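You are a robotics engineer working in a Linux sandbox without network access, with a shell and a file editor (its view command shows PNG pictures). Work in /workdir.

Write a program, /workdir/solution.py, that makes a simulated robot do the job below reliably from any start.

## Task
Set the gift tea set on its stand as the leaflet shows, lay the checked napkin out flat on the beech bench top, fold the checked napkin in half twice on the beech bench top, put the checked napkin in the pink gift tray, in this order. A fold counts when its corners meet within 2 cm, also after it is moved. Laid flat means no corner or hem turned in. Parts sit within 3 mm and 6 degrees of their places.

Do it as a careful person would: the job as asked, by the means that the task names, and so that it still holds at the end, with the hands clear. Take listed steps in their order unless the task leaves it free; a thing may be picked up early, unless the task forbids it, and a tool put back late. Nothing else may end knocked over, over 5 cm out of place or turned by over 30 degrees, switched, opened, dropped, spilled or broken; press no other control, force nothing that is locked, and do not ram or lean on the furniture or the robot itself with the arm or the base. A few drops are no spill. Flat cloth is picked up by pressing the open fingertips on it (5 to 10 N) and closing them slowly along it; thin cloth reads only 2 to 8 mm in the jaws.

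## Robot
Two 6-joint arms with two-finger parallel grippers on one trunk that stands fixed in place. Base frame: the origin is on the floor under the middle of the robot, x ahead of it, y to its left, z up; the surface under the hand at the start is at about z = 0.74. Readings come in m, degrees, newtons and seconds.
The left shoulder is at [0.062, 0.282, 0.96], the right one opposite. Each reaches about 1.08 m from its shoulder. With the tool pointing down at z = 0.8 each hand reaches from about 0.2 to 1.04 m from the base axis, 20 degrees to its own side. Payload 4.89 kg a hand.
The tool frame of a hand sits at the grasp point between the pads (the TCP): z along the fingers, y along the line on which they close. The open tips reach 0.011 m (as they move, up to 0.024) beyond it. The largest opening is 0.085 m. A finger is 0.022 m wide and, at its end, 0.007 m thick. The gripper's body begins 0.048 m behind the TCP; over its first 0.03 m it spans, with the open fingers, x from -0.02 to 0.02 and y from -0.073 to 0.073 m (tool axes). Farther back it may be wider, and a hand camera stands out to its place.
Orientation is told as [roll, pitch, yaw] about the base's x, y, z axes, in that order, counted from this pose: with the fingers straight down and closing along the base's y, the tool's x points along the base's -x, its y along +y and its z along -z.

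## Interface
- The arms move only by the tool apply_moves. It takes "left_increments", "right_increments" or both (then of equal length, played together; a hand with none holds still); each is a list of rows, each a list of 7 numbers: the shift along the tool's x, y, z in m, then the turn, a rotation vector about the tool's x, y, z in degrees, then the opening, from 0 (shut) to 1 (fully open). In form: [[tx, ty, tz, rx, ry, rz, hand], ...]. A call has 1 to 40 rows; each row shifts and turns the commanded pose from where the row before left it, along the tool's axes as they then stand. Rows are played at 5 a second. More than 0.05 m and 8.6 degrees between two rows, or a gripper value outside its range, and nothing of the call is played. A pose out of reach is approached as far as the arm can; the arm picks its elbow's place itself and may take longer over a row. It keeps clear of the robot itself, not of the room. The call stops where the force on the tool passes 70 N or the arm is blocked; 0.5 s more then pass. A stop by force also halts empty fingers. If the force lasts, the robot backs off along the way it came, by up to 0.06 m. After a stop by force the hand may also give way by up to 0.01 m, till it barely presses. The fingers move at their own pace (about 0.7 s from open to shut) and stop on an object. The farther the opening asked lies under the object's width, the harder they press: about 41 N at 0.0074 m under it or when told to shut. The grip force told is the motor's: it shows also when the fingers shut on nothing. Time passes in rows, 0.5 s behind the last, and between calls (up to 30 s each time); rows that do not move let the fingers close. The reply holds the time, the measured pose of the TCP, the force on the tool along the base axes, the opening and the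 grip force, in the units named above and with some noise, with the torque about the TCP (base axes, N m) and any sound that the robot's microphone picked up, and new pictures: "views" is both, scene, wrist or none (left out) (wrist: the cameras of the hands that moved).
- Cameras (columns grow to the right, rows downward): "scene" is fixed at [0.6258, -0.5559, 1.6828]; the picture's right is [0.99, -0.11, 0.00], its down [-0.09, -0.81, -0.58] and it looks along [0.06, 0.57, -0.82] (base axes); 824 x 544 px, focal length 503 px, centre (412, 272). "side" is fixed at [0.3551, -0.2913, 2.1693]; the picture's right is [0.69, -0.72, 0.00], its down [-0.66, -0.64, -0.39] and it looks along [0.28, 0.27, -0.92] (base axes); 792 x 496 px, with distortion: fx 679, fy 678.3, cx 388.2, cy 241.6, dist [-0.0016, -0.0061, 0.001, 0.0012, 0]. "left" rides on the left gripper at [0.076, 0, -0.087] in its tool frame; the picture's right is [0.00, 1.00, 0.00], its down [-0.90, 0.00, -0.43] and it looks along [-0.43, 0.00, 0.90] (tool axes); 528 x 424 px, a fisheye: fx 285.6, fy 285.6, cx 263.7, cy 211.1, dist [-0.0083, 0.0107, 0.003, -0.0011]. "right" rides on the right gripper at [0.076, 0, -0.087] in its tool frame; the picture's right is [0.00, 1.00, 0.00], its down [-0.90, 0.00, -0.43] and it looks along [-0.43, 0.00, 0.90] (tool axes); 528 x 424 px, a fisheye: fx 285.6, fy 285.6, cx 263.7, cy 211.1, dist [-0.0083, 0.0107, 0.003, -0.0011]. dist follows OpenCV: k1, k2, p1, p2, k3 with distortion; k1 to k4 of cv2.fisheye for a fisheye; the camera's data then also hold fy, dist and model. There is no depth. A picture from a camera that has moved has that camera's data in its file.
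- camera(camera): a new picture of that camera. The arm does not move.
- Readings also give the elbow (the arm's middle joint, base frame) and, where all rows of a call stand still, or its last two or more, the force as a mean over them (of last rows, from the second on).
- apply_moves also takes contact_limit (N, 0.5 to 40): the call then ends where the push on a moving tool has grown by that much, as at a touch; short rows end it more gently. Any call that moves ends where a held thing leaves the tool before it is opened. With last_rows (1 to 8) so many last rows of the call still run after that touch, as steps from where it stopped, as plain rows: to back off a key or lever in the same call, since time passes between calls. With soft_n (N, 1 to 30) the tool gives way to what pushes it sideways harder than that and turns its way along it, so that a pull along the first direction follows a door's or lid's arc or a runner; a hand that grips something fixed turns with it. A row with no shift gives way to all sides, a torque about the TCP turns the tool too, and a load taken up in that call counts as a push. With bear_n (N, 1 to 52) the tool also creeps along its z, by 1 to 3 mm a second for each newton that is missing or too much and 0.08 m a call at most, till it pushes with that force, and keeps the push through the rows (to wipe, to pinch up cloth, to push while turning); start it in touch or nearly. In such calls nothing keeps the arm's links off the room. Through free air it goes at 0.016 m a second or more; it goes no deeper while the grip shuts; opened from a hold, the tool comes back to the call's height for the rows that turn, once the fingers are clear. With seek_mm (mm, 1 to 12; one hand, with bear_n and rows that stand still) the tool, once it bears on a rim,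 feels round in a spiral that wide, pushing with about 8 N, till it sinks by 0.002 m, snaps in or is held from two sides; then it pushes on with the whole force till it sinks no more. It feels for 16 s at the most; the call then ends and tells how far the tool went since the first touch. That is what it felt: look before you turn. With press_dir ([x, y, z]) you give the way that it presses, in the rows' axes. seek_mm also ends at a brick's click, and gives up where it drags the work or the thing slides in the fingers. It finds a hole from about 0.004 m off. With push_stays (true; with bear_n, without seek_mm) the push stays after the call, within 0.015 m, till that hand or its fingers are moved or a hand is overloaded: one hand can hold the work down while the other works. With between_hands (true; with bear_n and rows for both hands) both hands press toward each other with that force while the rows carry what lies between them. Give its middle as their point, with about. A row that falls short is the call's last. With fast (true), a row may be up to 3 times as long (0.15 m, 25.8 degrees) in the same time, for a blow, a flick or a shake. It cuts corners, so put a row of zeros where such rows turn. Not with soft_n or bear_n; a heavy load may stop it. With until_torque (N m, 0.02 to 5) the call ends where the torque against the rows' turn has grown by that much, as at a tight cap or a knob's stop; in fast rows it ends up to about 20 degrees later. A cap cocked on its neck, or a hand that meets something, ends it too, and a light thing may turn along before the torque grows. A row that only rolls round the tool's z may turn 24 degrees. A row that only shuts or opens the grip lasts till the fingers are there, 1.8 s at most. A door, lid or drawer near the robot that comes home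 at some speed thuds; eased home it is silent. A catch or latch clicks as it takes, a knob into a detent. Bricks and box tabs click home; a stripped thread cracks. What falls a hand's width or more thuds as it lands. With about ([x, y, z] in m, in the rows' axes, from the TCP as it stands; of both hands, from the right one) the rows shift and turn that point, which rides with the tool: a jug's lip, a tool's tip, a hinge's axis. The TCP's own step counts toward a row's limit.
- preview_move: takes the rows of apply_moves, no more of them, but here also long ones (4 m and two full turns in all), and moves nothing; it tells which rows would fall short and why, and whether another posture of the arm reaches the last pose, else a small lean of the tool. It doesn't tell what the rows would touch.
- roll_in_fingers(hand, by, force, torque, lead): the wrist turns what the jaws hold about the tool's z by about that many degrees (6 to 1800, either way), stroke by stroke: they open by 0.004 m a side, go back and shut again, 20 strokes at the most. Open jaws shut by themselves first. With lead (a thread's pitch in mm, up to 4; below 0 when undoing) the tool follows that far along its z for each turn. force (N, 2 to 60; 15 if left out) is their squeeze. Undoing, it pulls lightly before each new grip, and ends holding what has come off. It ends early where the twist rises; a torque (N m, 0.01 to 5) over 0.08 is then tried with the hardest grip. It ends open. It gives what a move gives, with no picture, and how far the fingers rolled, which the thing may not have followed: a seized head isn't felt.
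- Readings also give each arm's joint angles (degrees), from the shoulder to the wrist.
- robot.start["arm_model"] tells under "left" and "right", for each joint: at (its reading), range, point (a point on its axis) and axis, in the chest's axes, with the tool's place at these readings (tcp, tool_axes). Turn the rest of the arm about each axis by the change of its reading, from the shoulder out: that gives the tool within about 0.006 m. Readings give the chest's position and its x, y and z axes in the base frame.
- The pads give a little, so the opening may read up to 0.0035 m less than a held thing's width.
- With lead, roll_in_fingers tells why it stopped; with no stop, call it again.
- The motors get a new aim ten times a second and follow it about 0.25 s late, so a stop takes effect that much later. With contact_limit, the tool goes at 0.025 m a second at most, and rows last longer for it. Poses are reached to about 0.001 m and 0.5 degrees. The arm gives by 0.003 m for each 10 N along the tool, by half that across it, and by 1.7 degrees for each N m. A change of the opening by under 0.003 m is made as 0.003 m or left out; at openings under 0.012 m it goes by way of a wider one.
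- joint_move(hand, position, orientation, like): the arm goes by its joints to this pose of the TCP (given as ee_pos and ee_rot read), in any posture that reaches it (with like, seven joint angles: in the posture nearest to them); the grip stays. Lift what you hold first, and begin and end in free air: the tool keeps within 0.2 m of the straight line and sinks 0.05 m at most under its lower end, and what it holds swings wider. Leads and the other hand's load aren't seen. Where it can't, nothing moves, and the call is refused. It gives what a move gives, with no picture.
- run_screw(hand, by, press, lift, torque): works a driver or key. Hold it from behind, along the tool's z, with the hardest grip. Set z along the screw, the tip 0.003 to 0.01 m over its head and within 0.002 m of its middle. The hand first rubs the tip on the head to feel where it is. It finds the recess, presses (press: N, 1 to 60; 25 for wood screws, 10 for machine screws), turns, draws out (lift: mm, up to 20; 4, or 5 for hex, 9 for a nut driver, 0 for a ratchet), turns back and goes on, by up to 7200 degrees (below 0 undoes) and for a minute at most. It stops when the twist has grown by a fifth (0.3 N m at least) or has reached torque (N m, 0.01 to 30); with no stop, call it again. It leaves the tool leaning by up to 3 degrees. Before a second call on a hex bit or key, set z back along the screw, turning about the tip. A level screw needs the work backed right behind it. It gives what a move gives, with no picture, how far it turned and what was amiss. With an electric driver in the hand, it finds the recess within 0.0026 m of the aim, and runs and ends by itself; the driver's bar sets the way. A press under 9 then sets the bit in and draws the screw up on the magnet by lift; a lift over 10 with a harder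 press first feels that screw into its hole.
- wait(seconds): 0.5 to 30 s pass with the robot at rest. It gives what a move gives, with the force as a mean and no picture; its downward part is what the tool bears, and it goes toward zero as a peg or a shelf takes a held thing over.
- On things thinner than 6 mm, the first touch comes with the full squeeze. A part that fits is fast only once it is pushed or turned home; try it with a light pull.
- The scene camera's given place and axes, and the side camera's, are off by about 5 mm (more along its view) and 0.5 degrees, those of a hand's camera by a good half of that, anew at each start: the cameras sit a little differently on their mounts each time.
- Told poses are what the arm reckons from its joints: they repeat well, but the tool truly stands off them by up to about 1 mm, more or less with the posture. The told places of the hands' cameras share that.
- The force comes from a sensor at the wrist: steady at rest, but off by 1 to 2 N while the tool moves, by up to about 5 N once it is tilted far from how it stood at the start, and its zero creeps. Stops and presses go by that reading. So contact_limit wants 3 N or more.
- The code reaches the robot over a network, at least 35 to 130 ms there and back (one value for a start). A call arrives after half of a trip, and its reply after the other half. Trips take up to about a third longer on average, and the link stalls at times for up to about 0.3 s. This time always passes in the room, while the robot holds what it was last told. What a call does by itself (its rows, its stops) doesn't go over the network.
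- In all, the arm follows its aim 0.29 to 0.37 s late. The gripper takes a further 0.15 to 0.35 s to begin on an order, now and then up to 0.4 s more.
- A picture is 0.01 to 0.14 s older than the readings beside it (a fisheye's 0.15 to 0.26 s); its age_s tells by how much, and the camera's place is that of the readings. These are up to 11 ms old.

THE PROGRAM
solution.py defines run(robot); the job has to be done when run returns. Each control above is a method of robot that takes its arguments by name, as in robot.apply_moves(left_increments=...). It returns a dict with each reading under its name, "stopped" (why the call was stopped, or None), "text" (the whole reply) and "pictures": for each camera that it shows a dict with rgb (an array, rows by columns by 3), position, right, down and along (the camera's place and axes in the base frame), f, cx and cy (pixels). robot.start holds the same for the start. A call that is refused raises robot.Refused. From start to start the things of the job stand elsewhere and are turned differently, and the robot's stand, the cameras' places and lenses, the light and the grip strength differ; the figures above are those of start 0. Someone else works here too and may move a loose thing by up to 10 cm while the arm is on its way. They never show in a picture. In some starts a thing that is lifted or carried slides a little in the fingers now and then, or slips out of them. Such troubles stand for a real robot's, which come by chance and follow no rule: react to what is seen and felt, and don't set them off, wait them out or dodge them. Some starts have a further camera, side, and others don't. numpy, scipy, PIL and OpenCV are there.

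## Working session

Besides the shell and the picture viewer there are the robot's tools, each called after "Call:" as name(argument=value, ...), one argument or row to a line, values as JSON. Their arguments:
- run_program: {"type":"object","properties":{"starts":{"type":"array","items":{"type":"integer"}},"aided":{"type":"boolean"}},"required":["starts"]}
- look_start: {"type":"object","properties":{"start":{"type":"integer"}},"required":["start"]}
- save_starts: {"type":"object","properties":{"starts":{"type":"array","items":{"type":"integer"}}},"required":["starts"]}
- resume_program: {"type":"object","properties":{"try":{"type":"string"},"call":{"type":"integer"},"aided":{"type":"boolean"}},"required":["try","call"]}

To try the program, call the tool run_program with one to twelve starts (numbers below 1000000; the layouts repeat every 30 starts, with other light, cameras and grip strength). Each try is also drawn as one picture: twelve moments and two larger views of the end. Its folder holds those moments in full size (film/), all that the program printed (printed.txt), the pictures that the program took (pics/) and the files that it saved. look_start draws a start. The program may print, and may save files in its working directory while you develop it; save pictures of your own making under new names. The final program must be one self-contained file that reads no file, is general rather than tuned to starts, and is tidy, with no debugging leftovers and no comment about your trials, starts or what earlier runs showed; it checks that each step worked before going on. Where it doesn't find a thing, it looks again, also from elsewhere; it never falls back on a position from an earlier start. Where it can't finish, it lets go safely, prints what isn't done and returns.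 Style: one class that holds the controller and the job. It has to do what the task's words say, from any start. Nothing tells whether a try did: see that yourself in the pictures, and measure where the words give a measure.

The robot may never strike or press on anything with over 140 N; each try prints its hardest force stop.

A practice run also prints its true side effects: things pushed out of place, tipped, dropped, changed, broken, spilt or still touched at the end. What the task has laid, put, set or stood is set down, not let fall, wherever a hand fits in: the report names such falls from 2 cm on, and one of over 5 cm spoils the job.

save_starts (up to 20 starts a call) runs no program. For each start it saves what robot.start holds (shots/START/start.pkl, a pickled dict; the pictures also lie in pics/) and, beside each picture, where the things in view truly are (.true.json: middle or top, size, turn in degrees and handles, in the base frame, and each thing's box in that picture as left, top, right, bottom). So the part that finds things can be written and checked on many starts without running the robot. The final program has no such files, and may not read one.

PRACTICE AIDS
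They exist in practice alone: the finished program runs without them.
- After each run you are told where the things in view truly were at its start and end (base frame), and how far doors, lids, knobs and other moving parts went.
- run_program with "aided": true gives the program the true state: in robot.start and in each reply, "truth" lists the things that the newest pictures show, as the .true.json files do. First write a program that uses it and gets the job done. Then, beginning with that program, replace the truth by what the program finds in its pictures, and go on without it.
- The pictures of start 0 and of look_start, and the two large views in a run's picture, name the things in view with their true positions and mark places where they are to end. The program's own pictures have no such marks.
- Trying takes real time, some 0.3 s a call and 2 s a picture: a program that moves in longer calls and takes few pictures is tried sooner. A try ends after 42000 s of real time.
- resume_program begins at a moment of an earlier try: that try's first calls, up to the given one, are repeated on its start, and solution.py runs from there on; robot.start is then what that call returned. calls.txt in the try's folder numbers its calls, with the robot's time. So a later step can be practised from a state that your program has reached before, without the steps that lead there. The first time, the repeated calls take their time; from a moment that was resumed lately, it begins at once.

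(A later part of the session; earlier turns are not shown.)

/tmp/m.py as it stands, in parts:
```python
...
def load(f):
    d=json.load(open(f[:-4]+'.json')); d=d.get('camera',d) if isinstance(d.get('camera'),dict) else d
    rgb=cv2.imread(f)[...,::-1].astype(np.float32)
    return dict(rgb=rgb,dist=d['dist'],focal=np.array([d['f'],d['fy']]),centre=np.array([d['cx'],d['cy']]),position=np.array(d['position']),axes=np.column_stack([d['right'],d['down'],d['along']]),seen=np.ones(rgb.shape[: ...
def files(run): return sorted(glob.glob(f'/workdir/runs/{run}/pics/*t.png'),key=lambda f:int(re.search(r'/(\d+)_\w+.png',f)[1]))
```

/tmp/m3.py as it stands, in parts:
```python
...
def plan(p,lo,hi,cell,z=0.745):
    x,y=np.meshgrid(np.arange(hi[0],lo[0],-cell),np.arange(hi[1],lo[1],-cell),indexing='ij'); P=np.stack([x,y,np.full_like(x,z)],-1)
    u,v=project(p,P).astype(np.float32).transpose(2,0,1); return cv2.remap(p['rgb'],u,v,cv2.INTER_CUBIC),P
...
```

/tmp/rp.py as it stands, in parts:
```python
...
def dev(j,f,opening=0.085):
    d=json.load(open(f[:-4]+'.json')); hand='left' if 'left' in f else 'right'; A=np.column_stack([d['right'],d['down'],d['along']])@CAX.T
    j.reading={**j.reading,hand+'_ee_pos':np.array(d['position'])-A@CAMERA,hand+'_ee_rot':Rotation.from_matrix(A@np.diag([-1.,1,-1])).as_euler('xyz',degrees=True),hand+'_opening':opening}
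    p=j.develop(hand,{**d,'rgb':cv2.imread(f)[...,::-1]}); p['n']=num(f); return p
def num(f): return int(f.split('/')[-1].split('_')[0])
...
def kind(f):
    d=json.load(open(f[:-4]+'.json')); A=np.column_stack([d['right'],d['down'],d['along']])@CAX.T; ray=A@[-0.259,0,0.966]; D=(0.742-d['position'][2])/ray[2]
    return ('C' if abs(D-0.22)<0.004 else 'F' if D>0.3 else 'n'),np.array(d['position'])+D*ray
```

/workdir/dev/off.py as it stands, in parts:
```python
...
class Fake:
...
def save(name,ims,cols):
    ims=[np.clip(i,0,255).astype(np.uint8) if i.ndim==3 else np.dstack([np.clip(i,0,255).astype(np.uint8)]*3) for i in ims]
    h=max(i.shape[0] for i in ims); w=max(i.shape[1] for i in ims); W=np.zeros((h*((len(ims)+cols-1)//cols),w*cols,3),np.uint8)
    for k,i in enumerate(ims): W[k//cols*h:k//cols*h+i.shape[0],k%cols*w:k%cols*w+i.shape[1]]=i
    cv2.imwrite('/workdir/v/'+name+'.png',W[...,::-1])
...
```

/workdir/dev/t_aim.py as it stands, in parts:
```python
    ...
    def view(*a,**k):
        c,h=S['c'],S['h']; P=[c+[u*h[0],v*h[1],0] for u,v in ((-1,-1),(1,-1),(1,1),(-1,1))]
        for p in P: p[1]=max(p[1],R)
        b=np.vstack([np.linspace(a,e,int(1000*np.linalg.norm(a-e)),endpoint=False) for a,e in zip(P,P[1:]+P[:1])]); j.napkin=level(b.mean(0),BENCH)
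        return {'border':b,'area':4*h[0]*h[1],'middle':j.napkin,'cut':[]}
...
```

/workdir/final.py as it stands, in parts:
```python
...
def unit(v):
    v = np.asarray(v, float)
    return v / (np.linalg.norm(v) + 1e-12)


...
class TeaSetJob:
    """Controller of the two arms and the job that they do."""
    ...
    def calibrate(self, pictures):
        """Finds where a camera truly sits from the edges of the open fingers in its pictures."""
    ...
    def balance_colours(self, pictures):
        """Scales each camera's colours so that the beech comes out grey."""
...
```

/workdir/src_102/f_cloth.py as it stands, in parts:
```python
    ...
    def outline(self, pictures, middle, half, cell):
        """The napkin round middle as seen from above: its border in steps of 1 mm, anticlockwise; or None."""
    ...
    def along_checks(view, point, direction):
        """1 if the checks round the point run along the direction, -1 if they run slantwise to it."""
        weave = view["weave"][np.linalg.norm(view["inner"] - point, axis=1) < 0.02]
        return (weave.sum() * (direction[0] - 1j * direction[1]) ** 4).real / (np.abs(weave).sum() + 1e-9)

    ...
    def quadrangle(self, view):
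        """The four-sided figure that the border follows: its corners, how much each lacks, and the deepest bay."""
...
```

View /workdir/v/a.png

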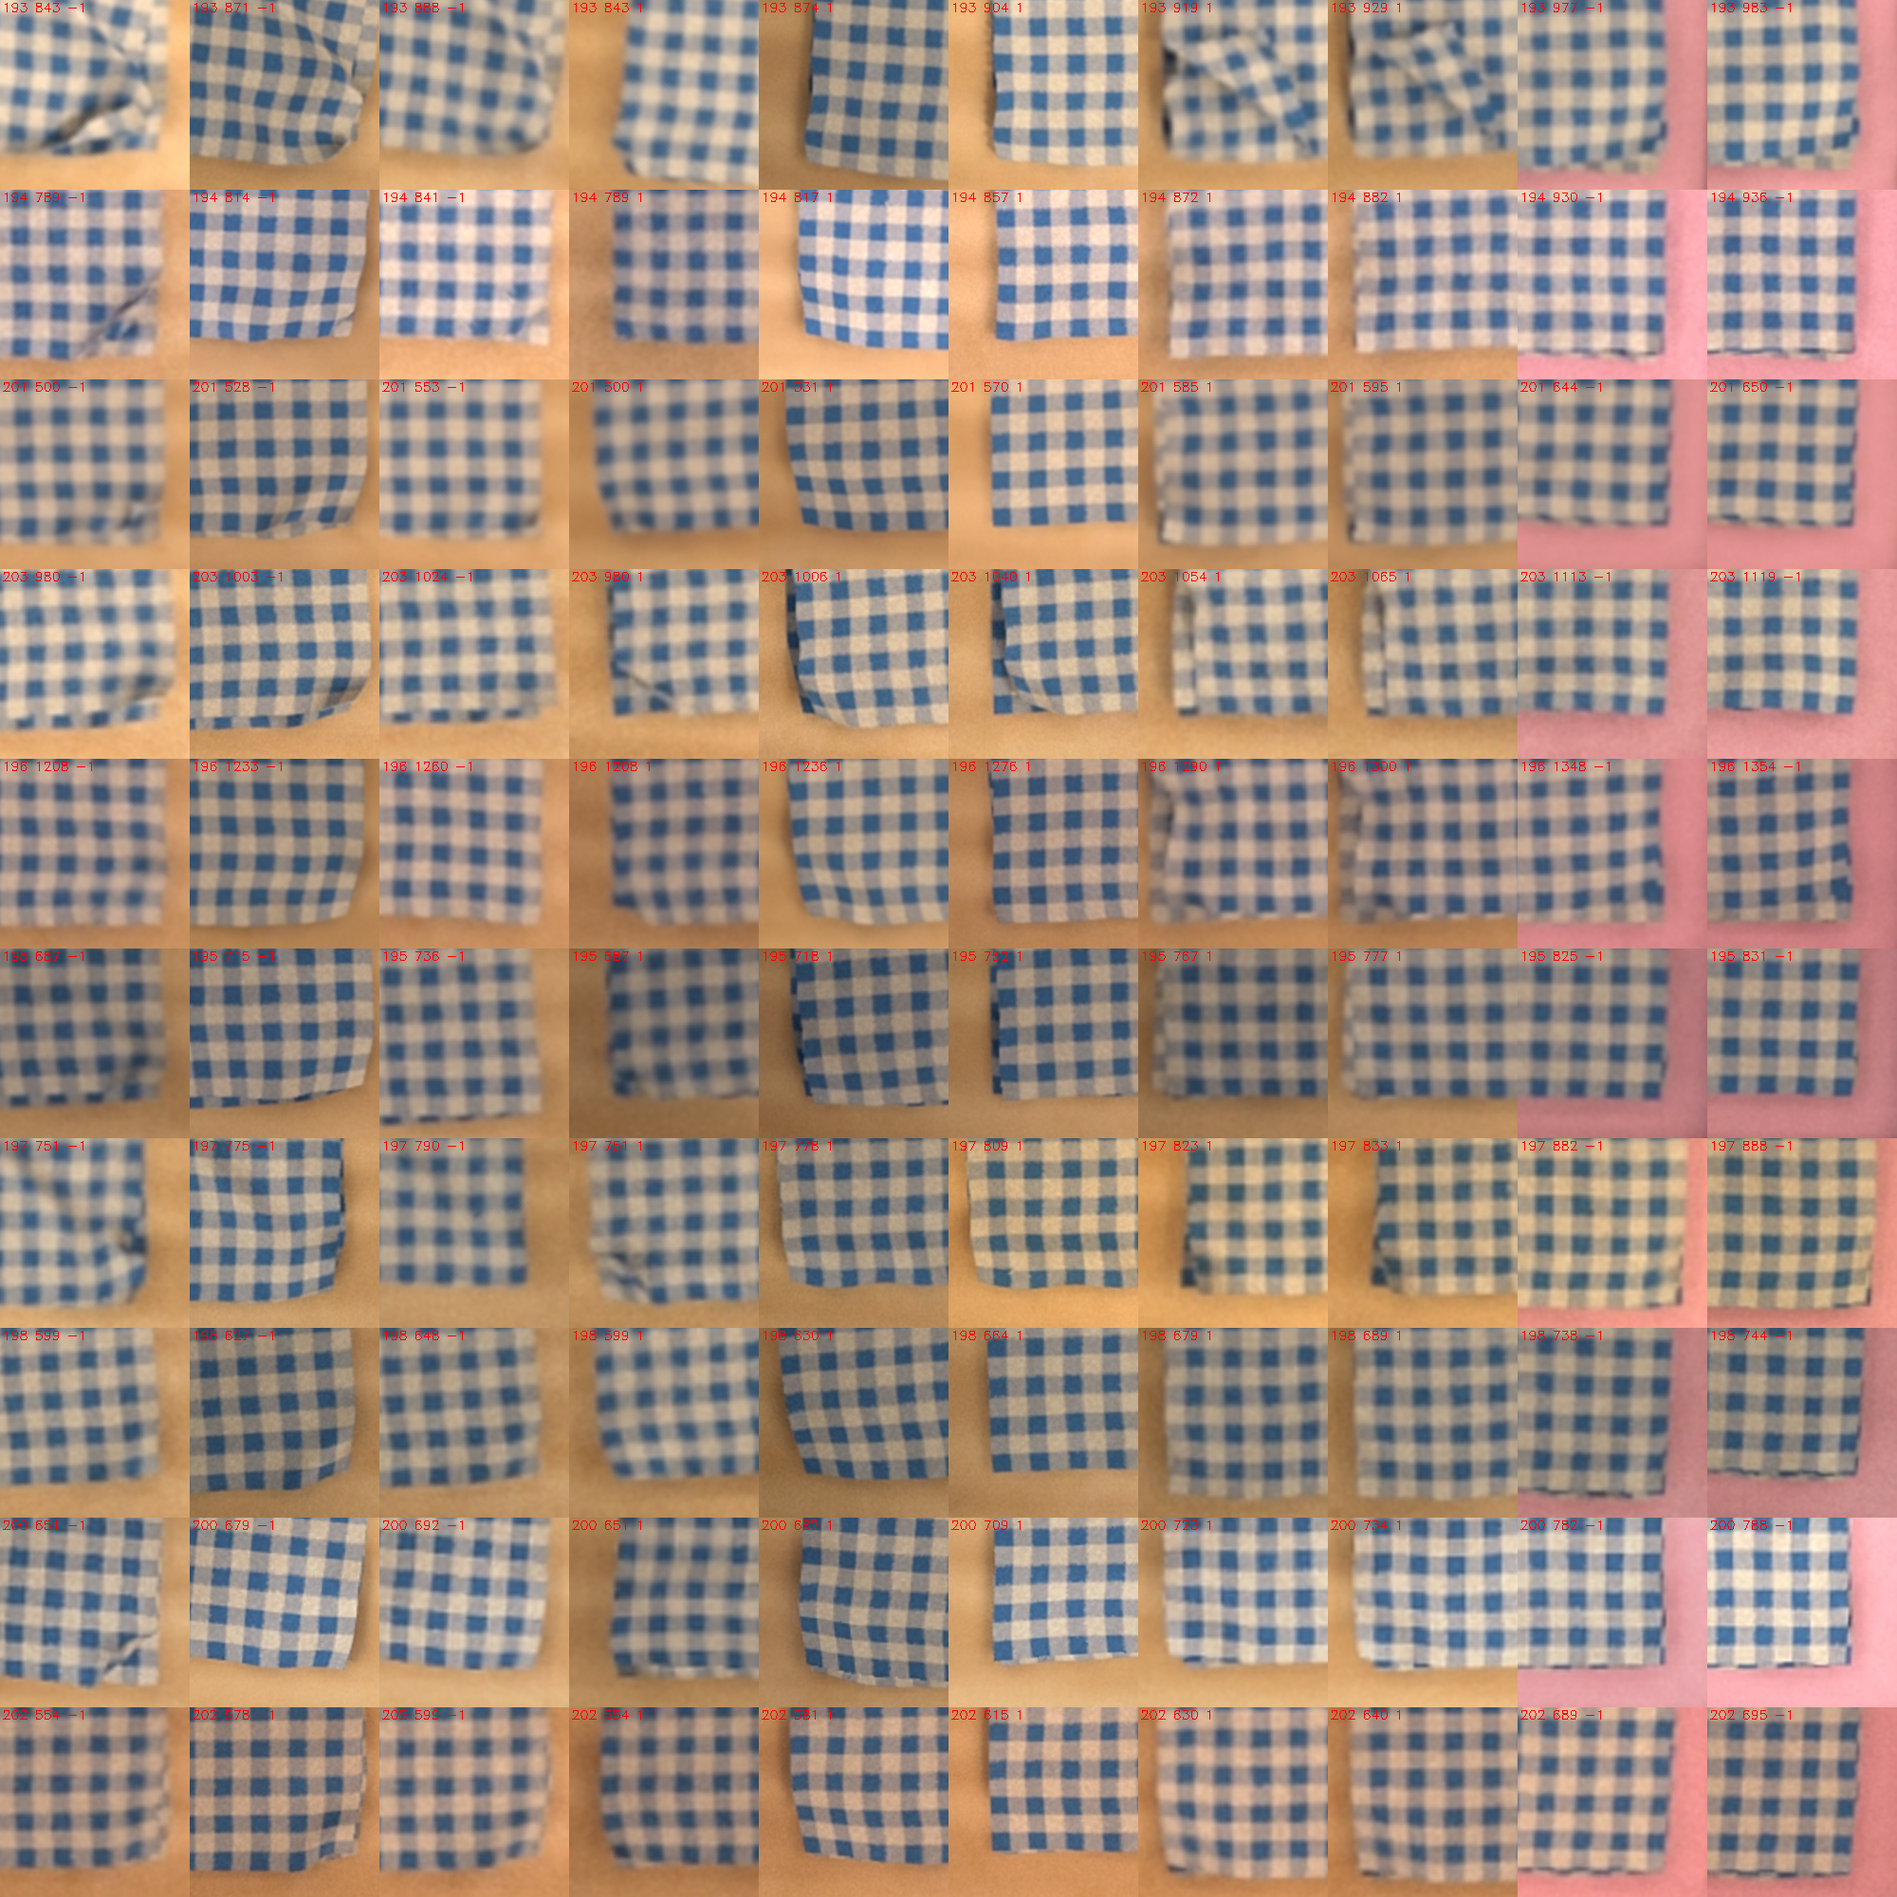

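View /workdir/v/b.png

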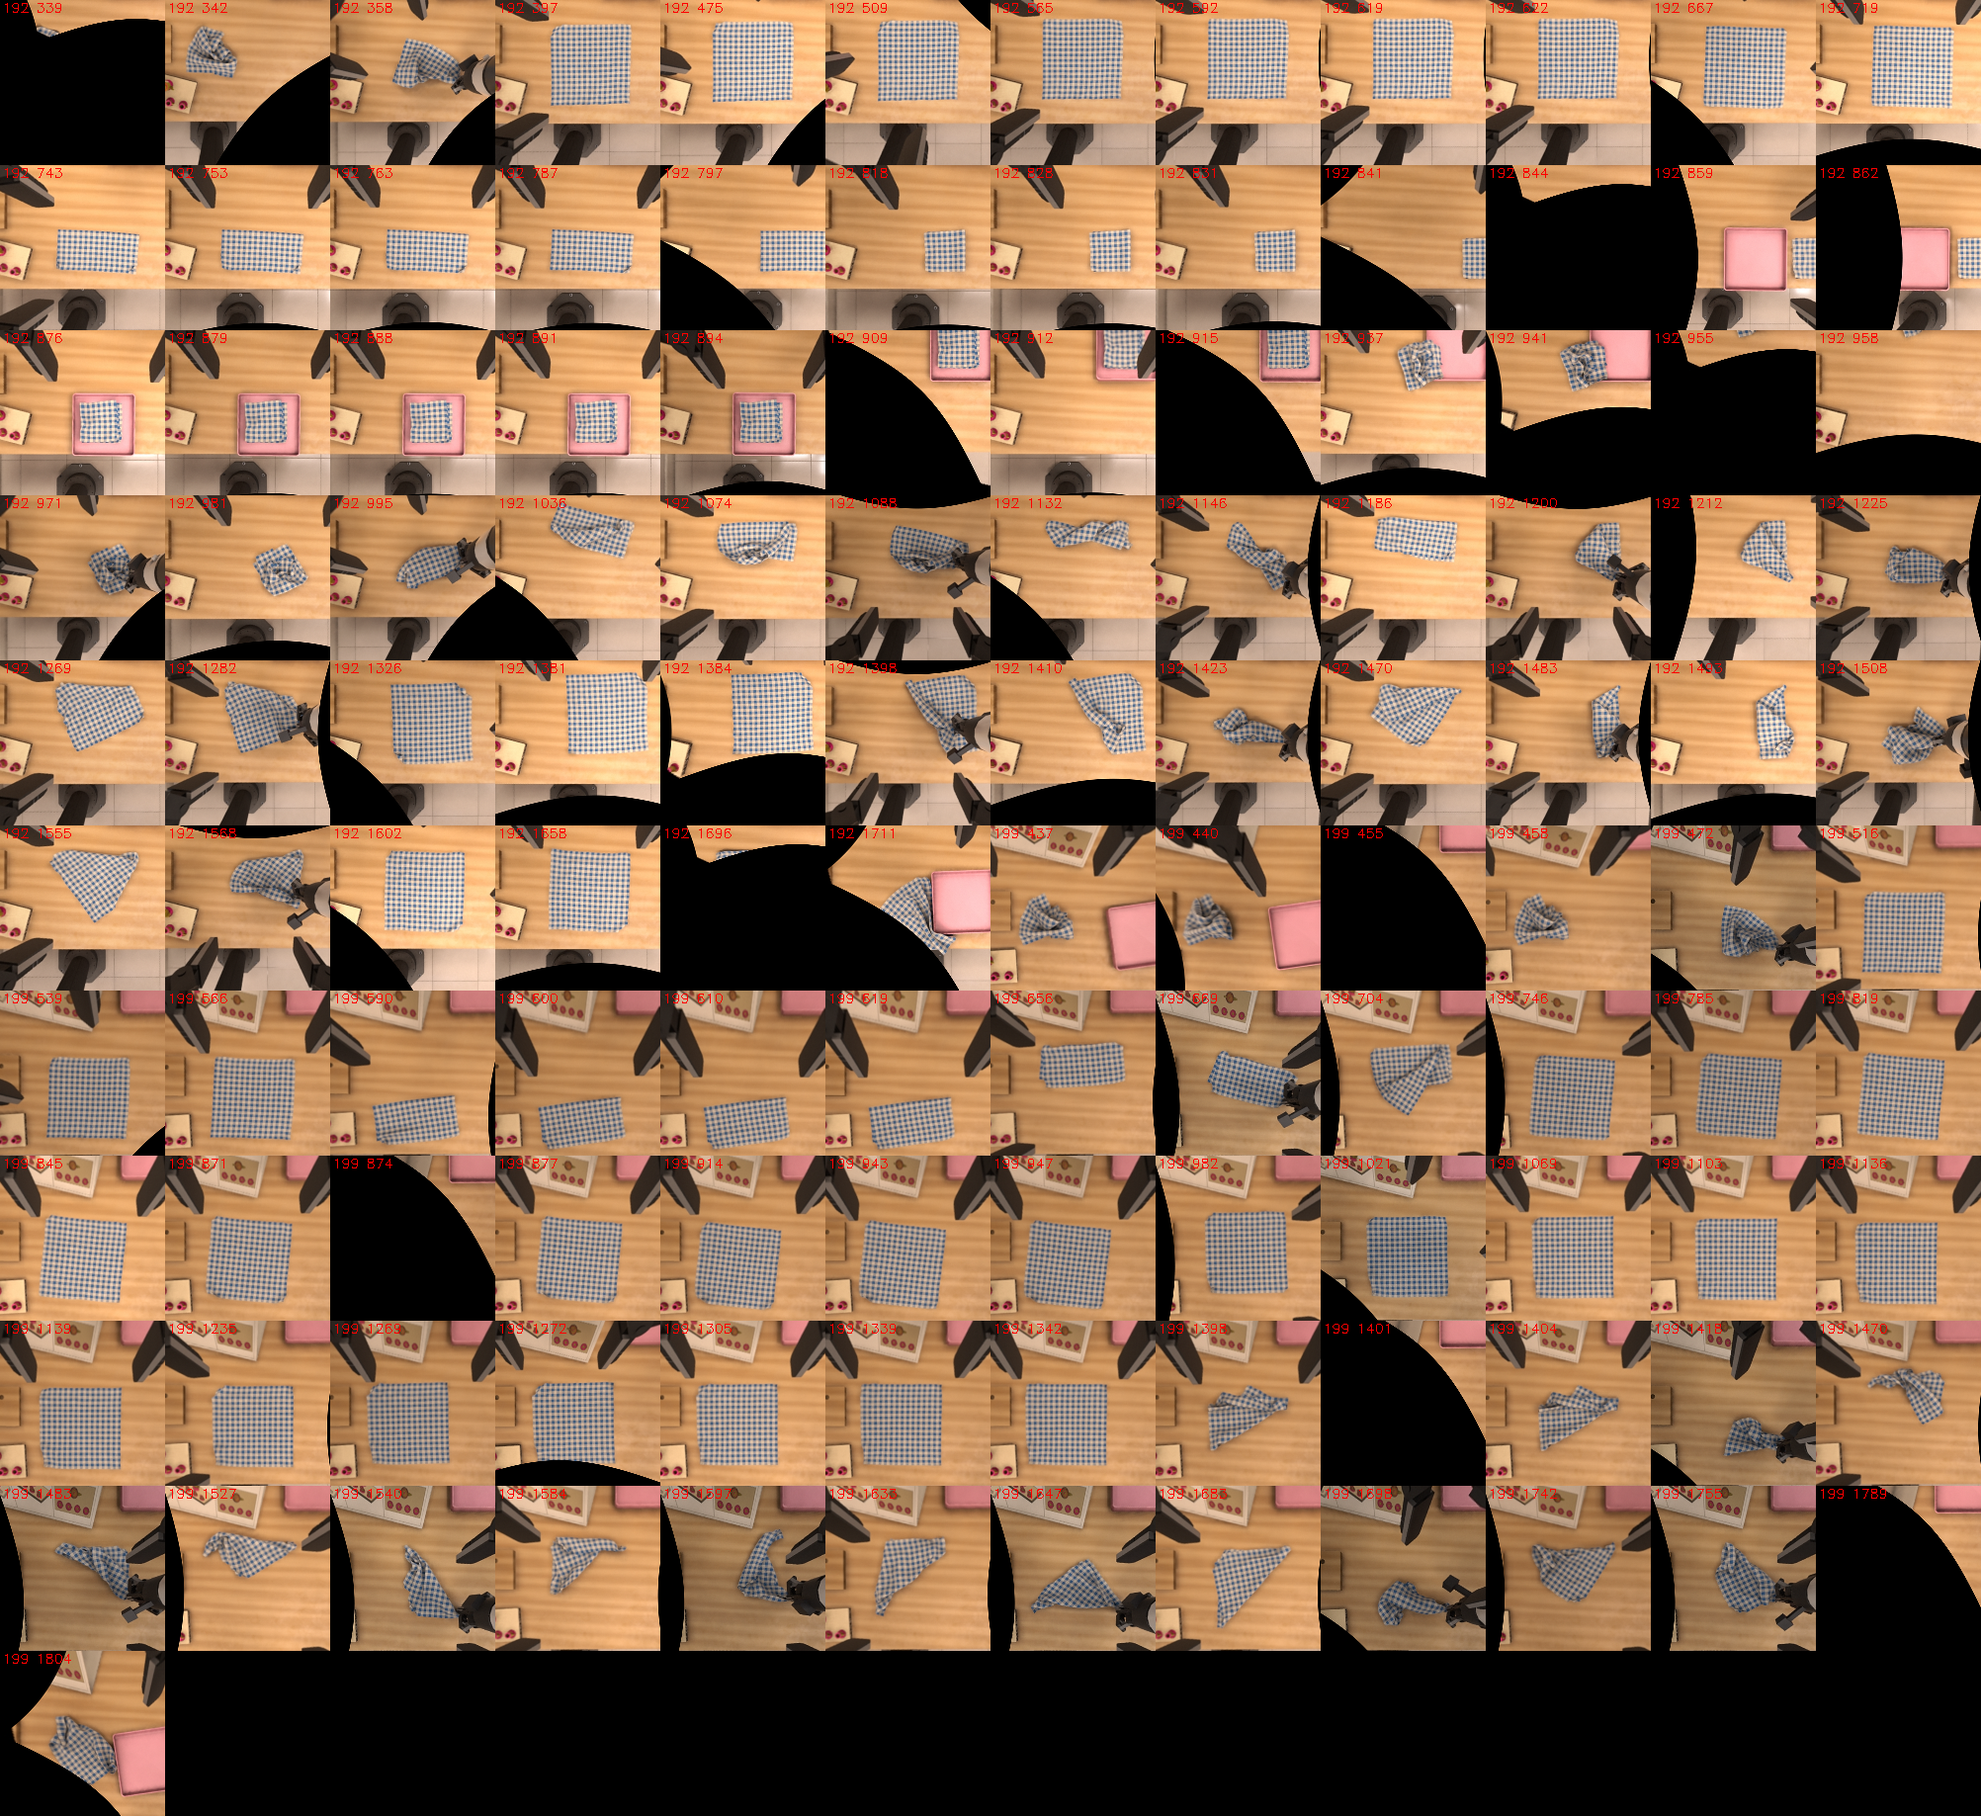

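```bash
cd /workdir && sed -n 55,60p src/f_cloth.py && cat > /tmp/r4.py <<'EOF'
exec(open('/tmp/rp.py').read())
from multiprocessing import Pool
def quick(run):
    F=[f for f in files(run) if num(f)>0]; j=TeaSetJob(Fake(dict(st))); P=[dev(j,f) for f in F[:4]]; j.balance_colours(P); j.front,j.right_edge=0.3,-0.7
    return j,F,P
def slant(view,q):
    d=unit(q['points'][1]-q['points'][0]); out=[]
    for c in q['points'][np.argsort(q['points'][:,0])[:2]]:
        near=view['inner'][np.linalg.norm(view['inner']-c,axis=1)<0.085]; sub={'inner':near,'weave':view['weave'][np.linalg.norm(view['inner']-c,axis=1)<0.085]}
        v=np.array([TeaSetJob.along_checks(sub,p,d) for p in near[::25]]); out.append((round(float(v.min()),2),int((v<0.2).sum())))
    return out
def one(run):
    j,F,_=quick(run); K=[kind(f) for f in F]; T=''.join(k[0] for k in K); m=list(re.finditer('nnnnF+CC',T))[-1]; e=m.end(); g=T.rfind('CCFFF',e,len(T)-12)+2; o=[run]
    for i in (e,g+1):
        v=j.outline([dev(j,F[i])],K[i][1],0.25,0.00125); o.append(slant(v,j.quadrangle(v)))
    return o
def two(a):
    run,ns=a; j,F,P=quick(run); j.calibrate([p for p in P if p['hand']=='right']); j.calibrate([p for p in P if p['hand']=='left']); o=[]; ims=[]
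    for grp in ns:
        fs=[f for f in F if grp[0]<=num(f)<=grp[-1]]; c=np.mean([kind(f)[1] for f in fs],0); q=j.quadrangle(j.outline([dev(j,f) for f in fs],c,0.25,0.001)); k=np.argmax((q['points']+np.roll(q['points'],-1,0))[:,0])
        o.append((run,grp,np.round(np.roll(q['sides'],-k)*1000,1),np.round(np.roll(q['lack'],-k)*1000)))
        for f in fs: c=kind(f)[1]; ims.append(plan(load(f),c-0.12,c+0.12,0.0006)[0][:400,:400])
    return o,ims
with Pool(2) as pool:
    I=[]
    for o,ims in pool.map(two,[('102_start192',[(876,),(880,886)]),('102_start199',[(590,),(611,618)])]): [print(*x) for x in o]; I+=ims
    save('a',I,3)
    for o in pool.map(one,[f'102_start{s}' for s in range(193,204) if s!=199]+[f'101_start{s}' for s in range(180,192) if s!=182]): print(*o)
EOF
time OMP_NUM_THREADS=1 python3 /tmp/r4.py
```

```text
    def along_checks(view, point, direction):
        """1 if the checks round the point run along the direction, -1 if they run slantwise to it."""
        weave = view["weave"][np.linalg.norm(view["inner"] - point, axis=1) < 0.02]
        return (weave.sum() * (direction[0] - 1j * direction[1]) ** 4).real / (np.abs(weave).sum() + 1e-9)

    def corners(self, view):
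102_start192 (876,) [155.  137.  149.2 161.2] [17.  2.  3.  6.]
102_start192 (880, 886) [151.7 139.3 144.5 163.2] [17.  1.  1.  6.]
102_start199 (590,) [297.7 152.2 300.9 157.7] [ 3.  3. 19. 11.]
102_start199 (611, 618) [298.3 159.4 302.6 154.4] [ 4.  2. 18. 11.]
102_start193 [(0.08, 12), (0.31, 0)] [(-0.22, 45), (-0.17, 20)]
102_start194 [(0.24, 0), (0.31, 0)] [(0.25, 0), (0.25, 0)]
102_start195 [(0.21, 0), (0.29, 0)] [(0.27, 0), (0.23, 0)]
102_start196 [(0.23, 0), (0.28, 0)] [(0.15, 3), (0.29, 0)]
102_start197 [(0.26, 0), (0.33, 0)] [(0.14, 4), (0.23, 0)]
102_start198 [(0.3, 0), (0.24, 0)] [(0.22, 0), (0.2, 0)]
102_start200 [(0.27, 0), (0.24, 0)] [(0.25, 0), (0.22, 0)]
102_start201 [(0.33, 0), (0.25, 0)] [(0.21, 0), (0.23, 0)]
102_start202 [(0.27, 0), (0.21, 0)] [(0.27, 0), (0.22, 0)]
102_start203 [(0.05, 11), (0.25, 0)] [(0.23, 0), (0.26, 0)]
101_start180 [(0.26, 0), (0.23, 0)] [(0.08, 4), (0.18, 2)]
101_start181 [(0.2, 1), (0.31, 0)] [(-0.21, 36), (0.22, 0)]
101_start183 [(0.27, 0), (0.16, 1)] [(0.27, 0), (0.28, 0)]
101_start184 [(0.27, 0), (0.18, 1)] [(0.23, 0), (0.22, 0)]
101_start185 [(0.25, 0), (0.28, 0)] [(0.09, 8), (0.21, 0)]
101_start186 [(0.11, 3), (0.21, 0)] [(0.18, 1), (0.14, 2)]
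101_start187 [(0.29, 0), (0.1, 12)] [(0.3, 0), (0.26, 0)]
101_start188 [(0.32, 0), (0.31, 0)] [(0.16, 4), (0.3, 0)]
101_start189 [(0.24, 0), (0.25, 0)] [(0.31, 0), (-0.01, 34)]
101_start190 [(0.31, 0), (0.3, 0)] [(0.26, 0), (0.23, 0)]
101_start191 [(0.18, 3), (0.3, 0)] [(0.26, 0), (0.25, 0)]
real	0m3.533s
user	0m5.217s
sys	0m0.640s
```

View /workdir/v/a.png

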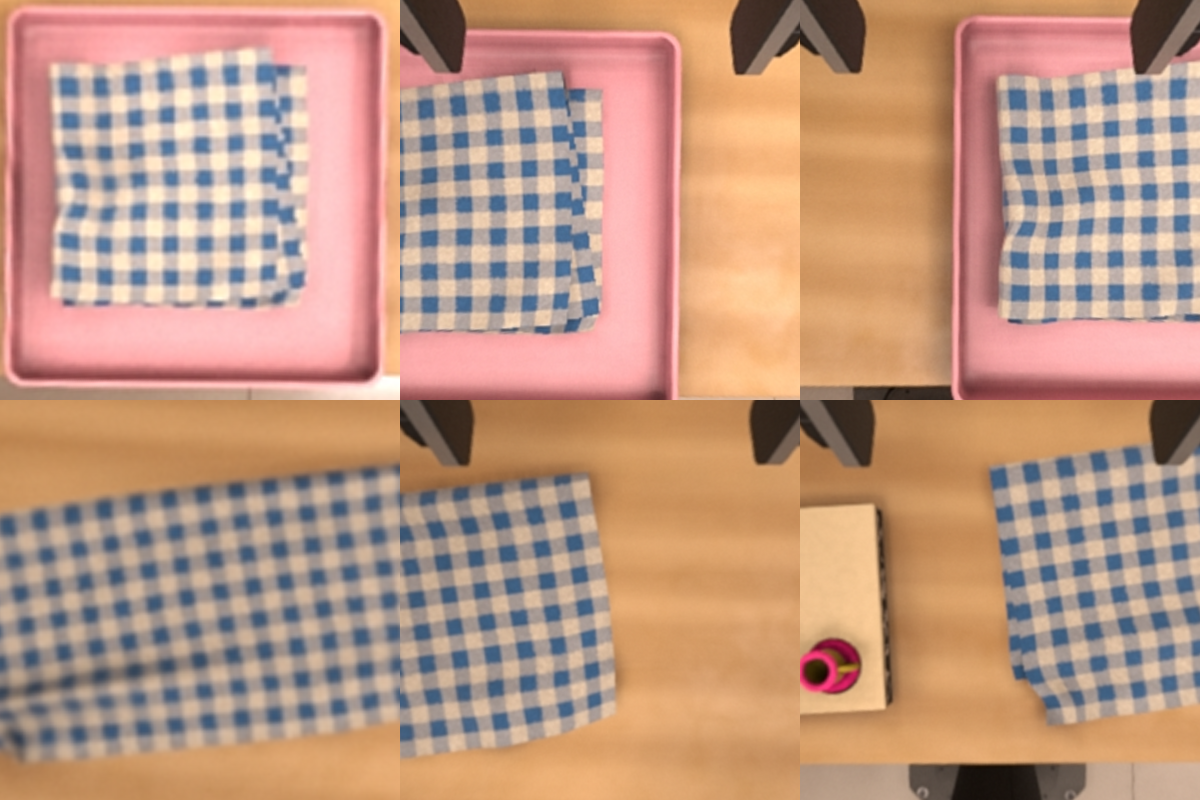

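```bash
cd /workdir && ls src && wc -l src/* && cat src/g_fold*
```

```text
a_head.py
a_model.py
b_motion.py
c_scene.py
d_tea.py
e_tray.py
f_cloth.py
g_fold.py
h_job.py
   235 src/a_head.py
   178 src/a_model.py
   293 src/b_motion.py
   153 src/c_scene.py
   383 src/d_tea.py
    75 src/e_tray.py
   475 src/f_cloth.py
   235 src/g_fold.py
    51 src/h_job.py
  2078 total

    # ------------------------------------------------------------------ folding the napkin

    def fold_arc(self, hand, start, a, b, end):
        """Poses that carry a pinched point in an arc from a to b."""
        arc = np.radians(np.linspace(0, 180, 9)[1:])
        points = [level(a + (b - a) * (1 - np.cos(t)) / 2, BENCH + 0.008 + 0.32 * np.linalg.norm(b - a) * np.sin(t)) for t in arc]
        return [self.touching(point, pose[1]) for point, pose in zip(points, between(hand, start, end, np.minimum(arc / 2.7, 1)))]

    def landing_ways(self, hand, point, out, outer):
        """Costs and poses of a hand that leans out over the point with that finger (1 or -1) below."""
        ways = [(2 * (45 - lean) + abs(tilt), self.touching(point, turn(out, tilt) @ tool(outer * np.cross(UP, out), out, lean)))
                for lean in (45, 32, 20) for tilt in (0, 15, -15, 30, -30)]
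        return [(cost, pose) for cost, pose in ways
                if all(reach(hand, *station[hand]) and self.clear(station) for station in [{hand: pose}, *self.release({hand: pose})])]

    def plan_fold(self, points):
        """Grips, targets and stations that carry the first two corners over onto the opposite ones; or None.

        The parts in the fingers unroll onto these corners; the pinches draw the napkin a little toward themselves."""
        hands = ("left", "right") if points[0, 1] > points[1, 1] else ("right", "left")
        spots, targets = ([self.corner_of(points, i) for i in pair] for pair in ((0, 1), (3, 2)))
        held = [level(spot["tip"] + GATHER * spot["inward"], BENCH + 0.012) for spot in spots]
        back = unit(points[0] - points[3])
        targets = [{**target, "tip": target["tip"] + 0.008 * target["inward"] + 0.003 * back} for target in targets]
        landings = [level(target["tip"] + UNROLL[hand] * target["inward"] + 0.0035 * back, BENCH + 0.008)
                    for hand, target in zip(hands, targets)]
        plans = []
        for fingers in itertools.product((1, -1), repeat=2):
            starts = [[(4 * angle(axes[:, 2], -UP), self.touching(point, axes))
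                       for axes in self.pinch_ways(hand, spot, (0, 15, -15, 30, -30)) if finger * axes[:, 1] @ spot["inward"] > 0]
                      for hand, spot, point, finger in zip(hands, spots, held, fingers)]
            ends = [self.landing_ways(hand, point, -target["inward"], finger)
                    for hand, target, point, finger in zip(hands, targets, landings, fingers)]
            starts, ends = (sorted(((a[0] + b[0], dict(zip(hands, (a[1], b[1])))) for a, b in itertools.product(*ways)),
                                   key=lambda pair: pair[0]) for ways in (starts, ends))
            starts = itertools.islice((pair for pair in starts if self.free(pair[1])), 6)
            ends = itertools.islice((pair for pair in ends if all(map(self.free, [pair[1], *self.release(pair[1])]))), 5)
            plans += [(a[0] + b[0], a[1], b[1]) for a, b in itertools.product(starts, ends)]
        for _, start, end in sorted(plans, key=lambda plan: plan[0]):
            arcs = [self.fold_arc(hand, start[hand], a, b, end[hand]) for hand, a, b in zip(hands, held, landings)]
            stations = [start, *(dict(zip(hands, pair)) for pair in zip(*arcs))]
            way = [*stations, *self.release(end), stations[4]]
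            if all(abs(turns(hand, start[hand], end[hand])[1]) < 150 for hand in SIDE) and self.carriable(way) and self.rehearse(way):
                self.log('plan',round(_),[(h,round(angle(start[h][1][:,2],-UP)),round(angle(end[h][1][:,2],-UP))) for h in hands])
                return {hand: (spot, start[hand][1]) for hand, spot in zip(hands, spots)}, dict(zip(hands, targets)), stations
        return None

    def aim_fold(self, targets, stations):
        """These last stations of the first fold, shifted toward where the corners below lie by now.

        A lower half that has turned shows that the upper one hangs off to a side; the hands go the other way by as much."""
        left, right = (self.tip_offset(hand, targets[hand], 0.028) for hand in SIDE)
        left, right = (np.zeros(3) if offset is None else offset for offset in (left, right))
        back, across = unit(targets["left"]["inward"] + targets["right"]["inward"]), unit(targets["left"]["tip"] - targets["right"]["tip"])
        skew = (right - left) @ back / 2
        shift = (0.001 + abs(skew) / 2) * back - (0.0025 + skew + (left + right) @ across / 2) * across
        self.nap('aim')
        for shares in sorted(itertools.product((1, 0.7, 0.4, 0), repeat=2), key=sum, reverse=True):
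            offsets = dict(zip(SIDE, (shares[0] * (left + shift), shares[1] * (right + shift))))
            aimed = [{hand: (p + offsets[hand], axes) for hand, (p, axes) in station.items()} for station in stations]
            if self.carriable(aimed + self.release(aimed[-1])):
                self.log('aimed',shares)
                return aimed
        return stations

    def see_folded(self, sides, slacks, close=False):
        """The folded napkin's figure, the edge with the first fold first; its length and width must be about these."""
        shape = self.quadrangle(self.see_napkin())
        if shape:
            first = np.argmax((shape["points"] + np.roll(shape["points"], -1, 0)) @ self.spine)
            shape = {key: np.roll(shape[key], -first, 0) for key in shape}
        if shape and close:
            points = shape["points"]
            shape = self.see_closely(points, (points[:2] + points[:1:-1]) / 2)
        self.log('folded',shape and (shape['sides'],shape['lack'],np.round(shape['bay'],4)))
        if not shape or (np.abs(shape["sides"].reshape(2, 2) - sides) > np.add(slacks, self.leniency)).any():
            raise Trouble("the napkin's edges do not meet")
        return shape

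    @staticmethod
    def right_first(shape):
        """Corners of the folded napkin in the order: right loose, right on the first fold, left on it, left loose."""
        points = shape["points"]
        return points[[2, 1, 0, 3] if points[1, 1] < points[0, 1] else [3, 0, 1, 2]]

    def fold_first(self):
        """Lays the napkin out and folds it in half, if possible toward the robot."""
        points = self.lay_out()
        self.log('flat',points); self.frame=None; self.nap('flat')
        for corners in sorted((np.roll(points, -edge, 0) for edge in range(4)), key=lambda c: (c[3] - c[0])[0])[::3]:
            plan = self.plan_fold(corners)
            if plan:
                break
        else:
            self.open_up(self.see_napkin(), 0)
            raise Trouble("the arms do not reach for the first fold")
        grips, targets, stations = plan
        self.pinch(grips, exact=True)
        self.nap('pinched')
        if min(map(self.width, SIDE)) < 0.0011:
            raise Trouble("a corner is held by its very tip only")
        self.follow(stations[:7] + 2 * stations[6:7], 0.02)
        landing = self.aim_fold(targets, stations[7:])
        self.follow(landing, 0.02)
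        self.nap('landed')
        self.let_go(landing[-1], stations[4])
        self.nap('released')
        self.napkin, self.spine = (corners.mean(0) + corners[2:].mean(0)) / 2, unit(corners[0] - corners[3])
        self.smooth_fold()

    def smooth_fold(self):
        """Smooths the loose corners of the once folded napkin and makes sure that its edges meet."""
        for i in (2, 3):
            self.uncurl(self.see_folded((NAPKIN, NAPKIN / 2), 0.025), i, layers=2)
        self.nap('settled')
        shape = self.see_folded((NAPKIN, NAPKIN / 2), (0.013, 0.009), close=True)
        for i in (2, 3):
            if shape["lack"][i] > 0.0065:
                self.stretch(shape, i)
        self.nap('stretched')
        self.length = shape["sides"][::2].mean()

    def shove(self, point, direction, goal, goal_direction):
        """Presses the open fingertips on the folded napkin and slides it along the bench with them."""
        ways = []
        for side, lean in itertools.product((1, -1), (0, 15, -15)):
            start, end = (self.touching(level(p, BENCH + 0.005), tool(side * d, d, lean), 1.0)
                          for p, d in ((point, direction), (goal, goal_direction)))
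            stations = [{"right": pose} for pose in (self.aloft(start, BENCH + 0.05), start, end, self.aloft(end, BENCH + 0.05))]
            if self.carriable(stations) and self.clear(stations[1], 1.0) and self.clear(stations[2], 1.0):
                ways.append((self.effort("right", start) + 10 * abs(lean), stations))
        if not ways:
            raise Trouble("the arm does not reach to slide the napkin")
        above, start, end, _ = (station["right"] for station in min(ways, key=lambda way: way[0])[1])
        self.travel({"right": above}, 1.0, BENCH + 0.05)
        self.go("right", self.to(*start, rows=3))
        self.go("right", self.to(rows=8), self.to(*end), self.to(rows=2), step=0.012, degrees=2, bear_n=4)
        self.go("right", self.to(self.pose("right")[0] + 0.05 * UP, rows=4))

    def slide_to_edge(self, x, overhang):
        """Slides the folded napkin to that x, till its right end hangs over the bench's edge.

        Returns the point where that end is to be taken, the length beyond it, the way to the left end, and that end."""
        edge, length = self.right_edge - 0.011, self.length
        self.park("left")
        for attempt in range(4):
            points = self.right_first(self.see_folded((length - 0.025, NAPKIN / 2), (0.04, 0.02), close=attempt > 0 and length > 0.2))
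            along = unit(points[2:].sum(0) - points[:2].sum(0))
            far_end = points[3] + 0.45 * (points[2] - points[3])
            on_bench = (far_end[1] - edge + 0.004) / along[1]
            self.log('depth',length-on_bench,length,along)
            self.frame=(points[3],unit(points[3]-points[0]),unit(points[2]-points[3])); self.nap('before' if length>0.2 else 'slid')
            missing = overhang - (length - on_bench)
            if abs(missing) < 0.005 and abs(far_end[0] - x) < 0.03 and along[1] > 0.99:
                return level(far_end - on_bench * along, BENCH + 0.002), length - on_bench, along, far_end
            goal = np.array([x, edge + 0.065 - overhang - min(0.1 * missing, 0.005), BENCH])
            self.park("left")
            self.shove(points[2:].mean(0) - (length - 0.065) * along, along, goal, heading(90))
            self.napkin = goal + (length / 2 - 0.065) * heading(90)
        raise Trouble("the napkin could not be slid over the edge")

    @staticmethod
    def leaning(point, along, side, pitch, opening=0.0):
        """Station of the right hand with its lower fingertip at the point, leaning by pitch toward along."""
        axes = tool(side * np.cross(UP, along), along, pitch)
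        return {"right": (point - tip_reach(opening) * axes[:, 2] + opening * JAWS / 2 * np.sign(axes[2, 1]) * axes[:, 1], axes)}

    def carry_from_edge(self, grip, along, path, pitches, back):
        """Takes the overhanging end by its faces, turns it over on the path (way along, height, share of the turn) and lets go."""
        for final, first, side in itertools.product(pitches, (-72, -62), (1, -1)):
            scoop = [self.leaning(grip - out * along + z * UP, along, side, first, opening) for out, z, opening in
                     ((0.06, 0.1, 0.8), (0.06, -0.042, 0.8), (0, -0.042, 0.8), (0, -0.012, 0.8), (0, -0.002, 0.4), (0, 0, 0))]
            stations = [self.leaning(grip + way * along + z * UP, along, side, first + share * (final - first)) for way, z, share in path]
            leaving = self.release(stations[-1], back)
            if (self.carriable(scoop + stations + leaving) and all(self.clear(station, tray=False) for station in stations + leaving)
                    and self.rehearse(scoop + stations + leaving)):
                self.log('turning',first,final,side)
                break
        else:
            raise Trouble("the arm does not reach to carry the napkin from the edge")
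        self.travel(scoop[0], 0.8)
        if self.go("right", *(self.to(*station["right"]) for station in scoop[1:3]), step=0.006, contact_limit=12):
            self.go("right", self.to(*scoop[0]["right"]))
            raise Trouble("the hand met something at the bench's edge")
        self.go("right", *(self.to(*station["right"], opening, 4) for station, opening in zip(scoop[3:], (0.8, 0.4, 0))), self.to(rows=3))
        self.log('edge grip',self.width('right'),self.force('right'))
        if not self.holding("right"):
            raise Trouble("the napkin's end was missed")
        self.follow(stations, 0.02); self.nap('arc')
        self.let_go(stations[-1], leaving[-1], back)

    def fold_second(self):
        """Folds the right end of the once folded napkin onto the left one, and presses the loose corners down.

        The hand leans over only when it is low: till then the bend in the cloth keeps the corners from drooping."""
        grip, depth, along, far_end = self.slide_to_edge(self.napkin[0], 0.017)
        chord = (far_end - grip) @ along - depth - 0.007
        path = [(chord * (1 - np.cos(t)) / 2, 0.011 * (1 - np.cos(t)) / 2 + 0.42 * chord * np.sin(t), np.interp(t, (0.3, 2), (0, 0.7)))
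                for t in np.radians(np.arange(15, 140, 15))]
        path += [(chord - 0.02, 0.057, 0.7), (chord - 0.01, 0.035, 0.72), (chord - 0.003, 0.022, 0.82), (chord, 0.011, 1)]
        self.carry_from_edge(grip, along, path, (50, 40, 30), 0.045)
        self.nap('released2')
        self.napkin = far_end - NAPKIN / 4 * along
        self.press_corner(self.corner_of(self.right_first(self.see_folded(NAPKIN / 2, 0.03)), 3), 0.01, 0.034, 0.0)
        self.nap('smoothed')
        self.length = self.see_folded(NAPKIN / 2, 0.012)["sides"][::2].mean()

    def put_in_tray(self):
        """Takes the napkin by its second fold at the bench's edge and turns it over into the tray, slid up behind it."""
        x = self.front + 0.1
        grip, _, along, far_end = self.slide_to_edge(x, 0.022)
        cloth = np.linspace(grip, far_end, 8)[:, None] + np.outer(np.linspace(-0.082, 0.082, 8), np.cross(UP, along))
        self.slide_tray((level(far_end + (TRAY[0] + 0.03) * along, BENCH), bearing_of(along) - 90), cloth.reshape(-1, 3))
        grip, depth, along, _ = self.slide_to_edge(x, 0.022)
        if abs(np.cross(along, self.tray[0] - grip)[2]) > 0.018:
            raise Trouble("the tray does not stand behind the napkin")
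        end = (self.tray[0] - grip) @ along + NAPKIN / 4 - depth
        path = [(0.01, 0.04, 0.1), (0.05, 0.08, 0.3), (0.12, 0.1, 0.55), (0.19, 0.095, 0.8),
                (0.25, 0.07, 1), (end - 0.015, 0.055, 1), (end, 0.016, 1)]
        self.carry_from_edge(grip, along, path, (43, 35, 25), 0.03)
        self.nap('loaded')
        self.check_tray()

    def check_tray(self):
        """Makes sure that the napkin lies within the tray's walls and is still folded."""
        self.napkin = self.tray[0]
        try:
            points = self.see_folded(NAPKIN / 2 - 0.002, 0.0105)["points"]
        except Trouble:
            points = self.see_folded(NAPKIN / 2, 0.0105, close=True)["points"]
        self.see_tray()
        self.log('in tray',(points - self.tray[0]) @ turn(UP, self.tray[1]))
        if np.abs((points - self.tray[0]) @ turn(UP, self.tray[1])).max() > TRAY[0]:
            raise Trouble("the napkin does not lie in the tray")
```

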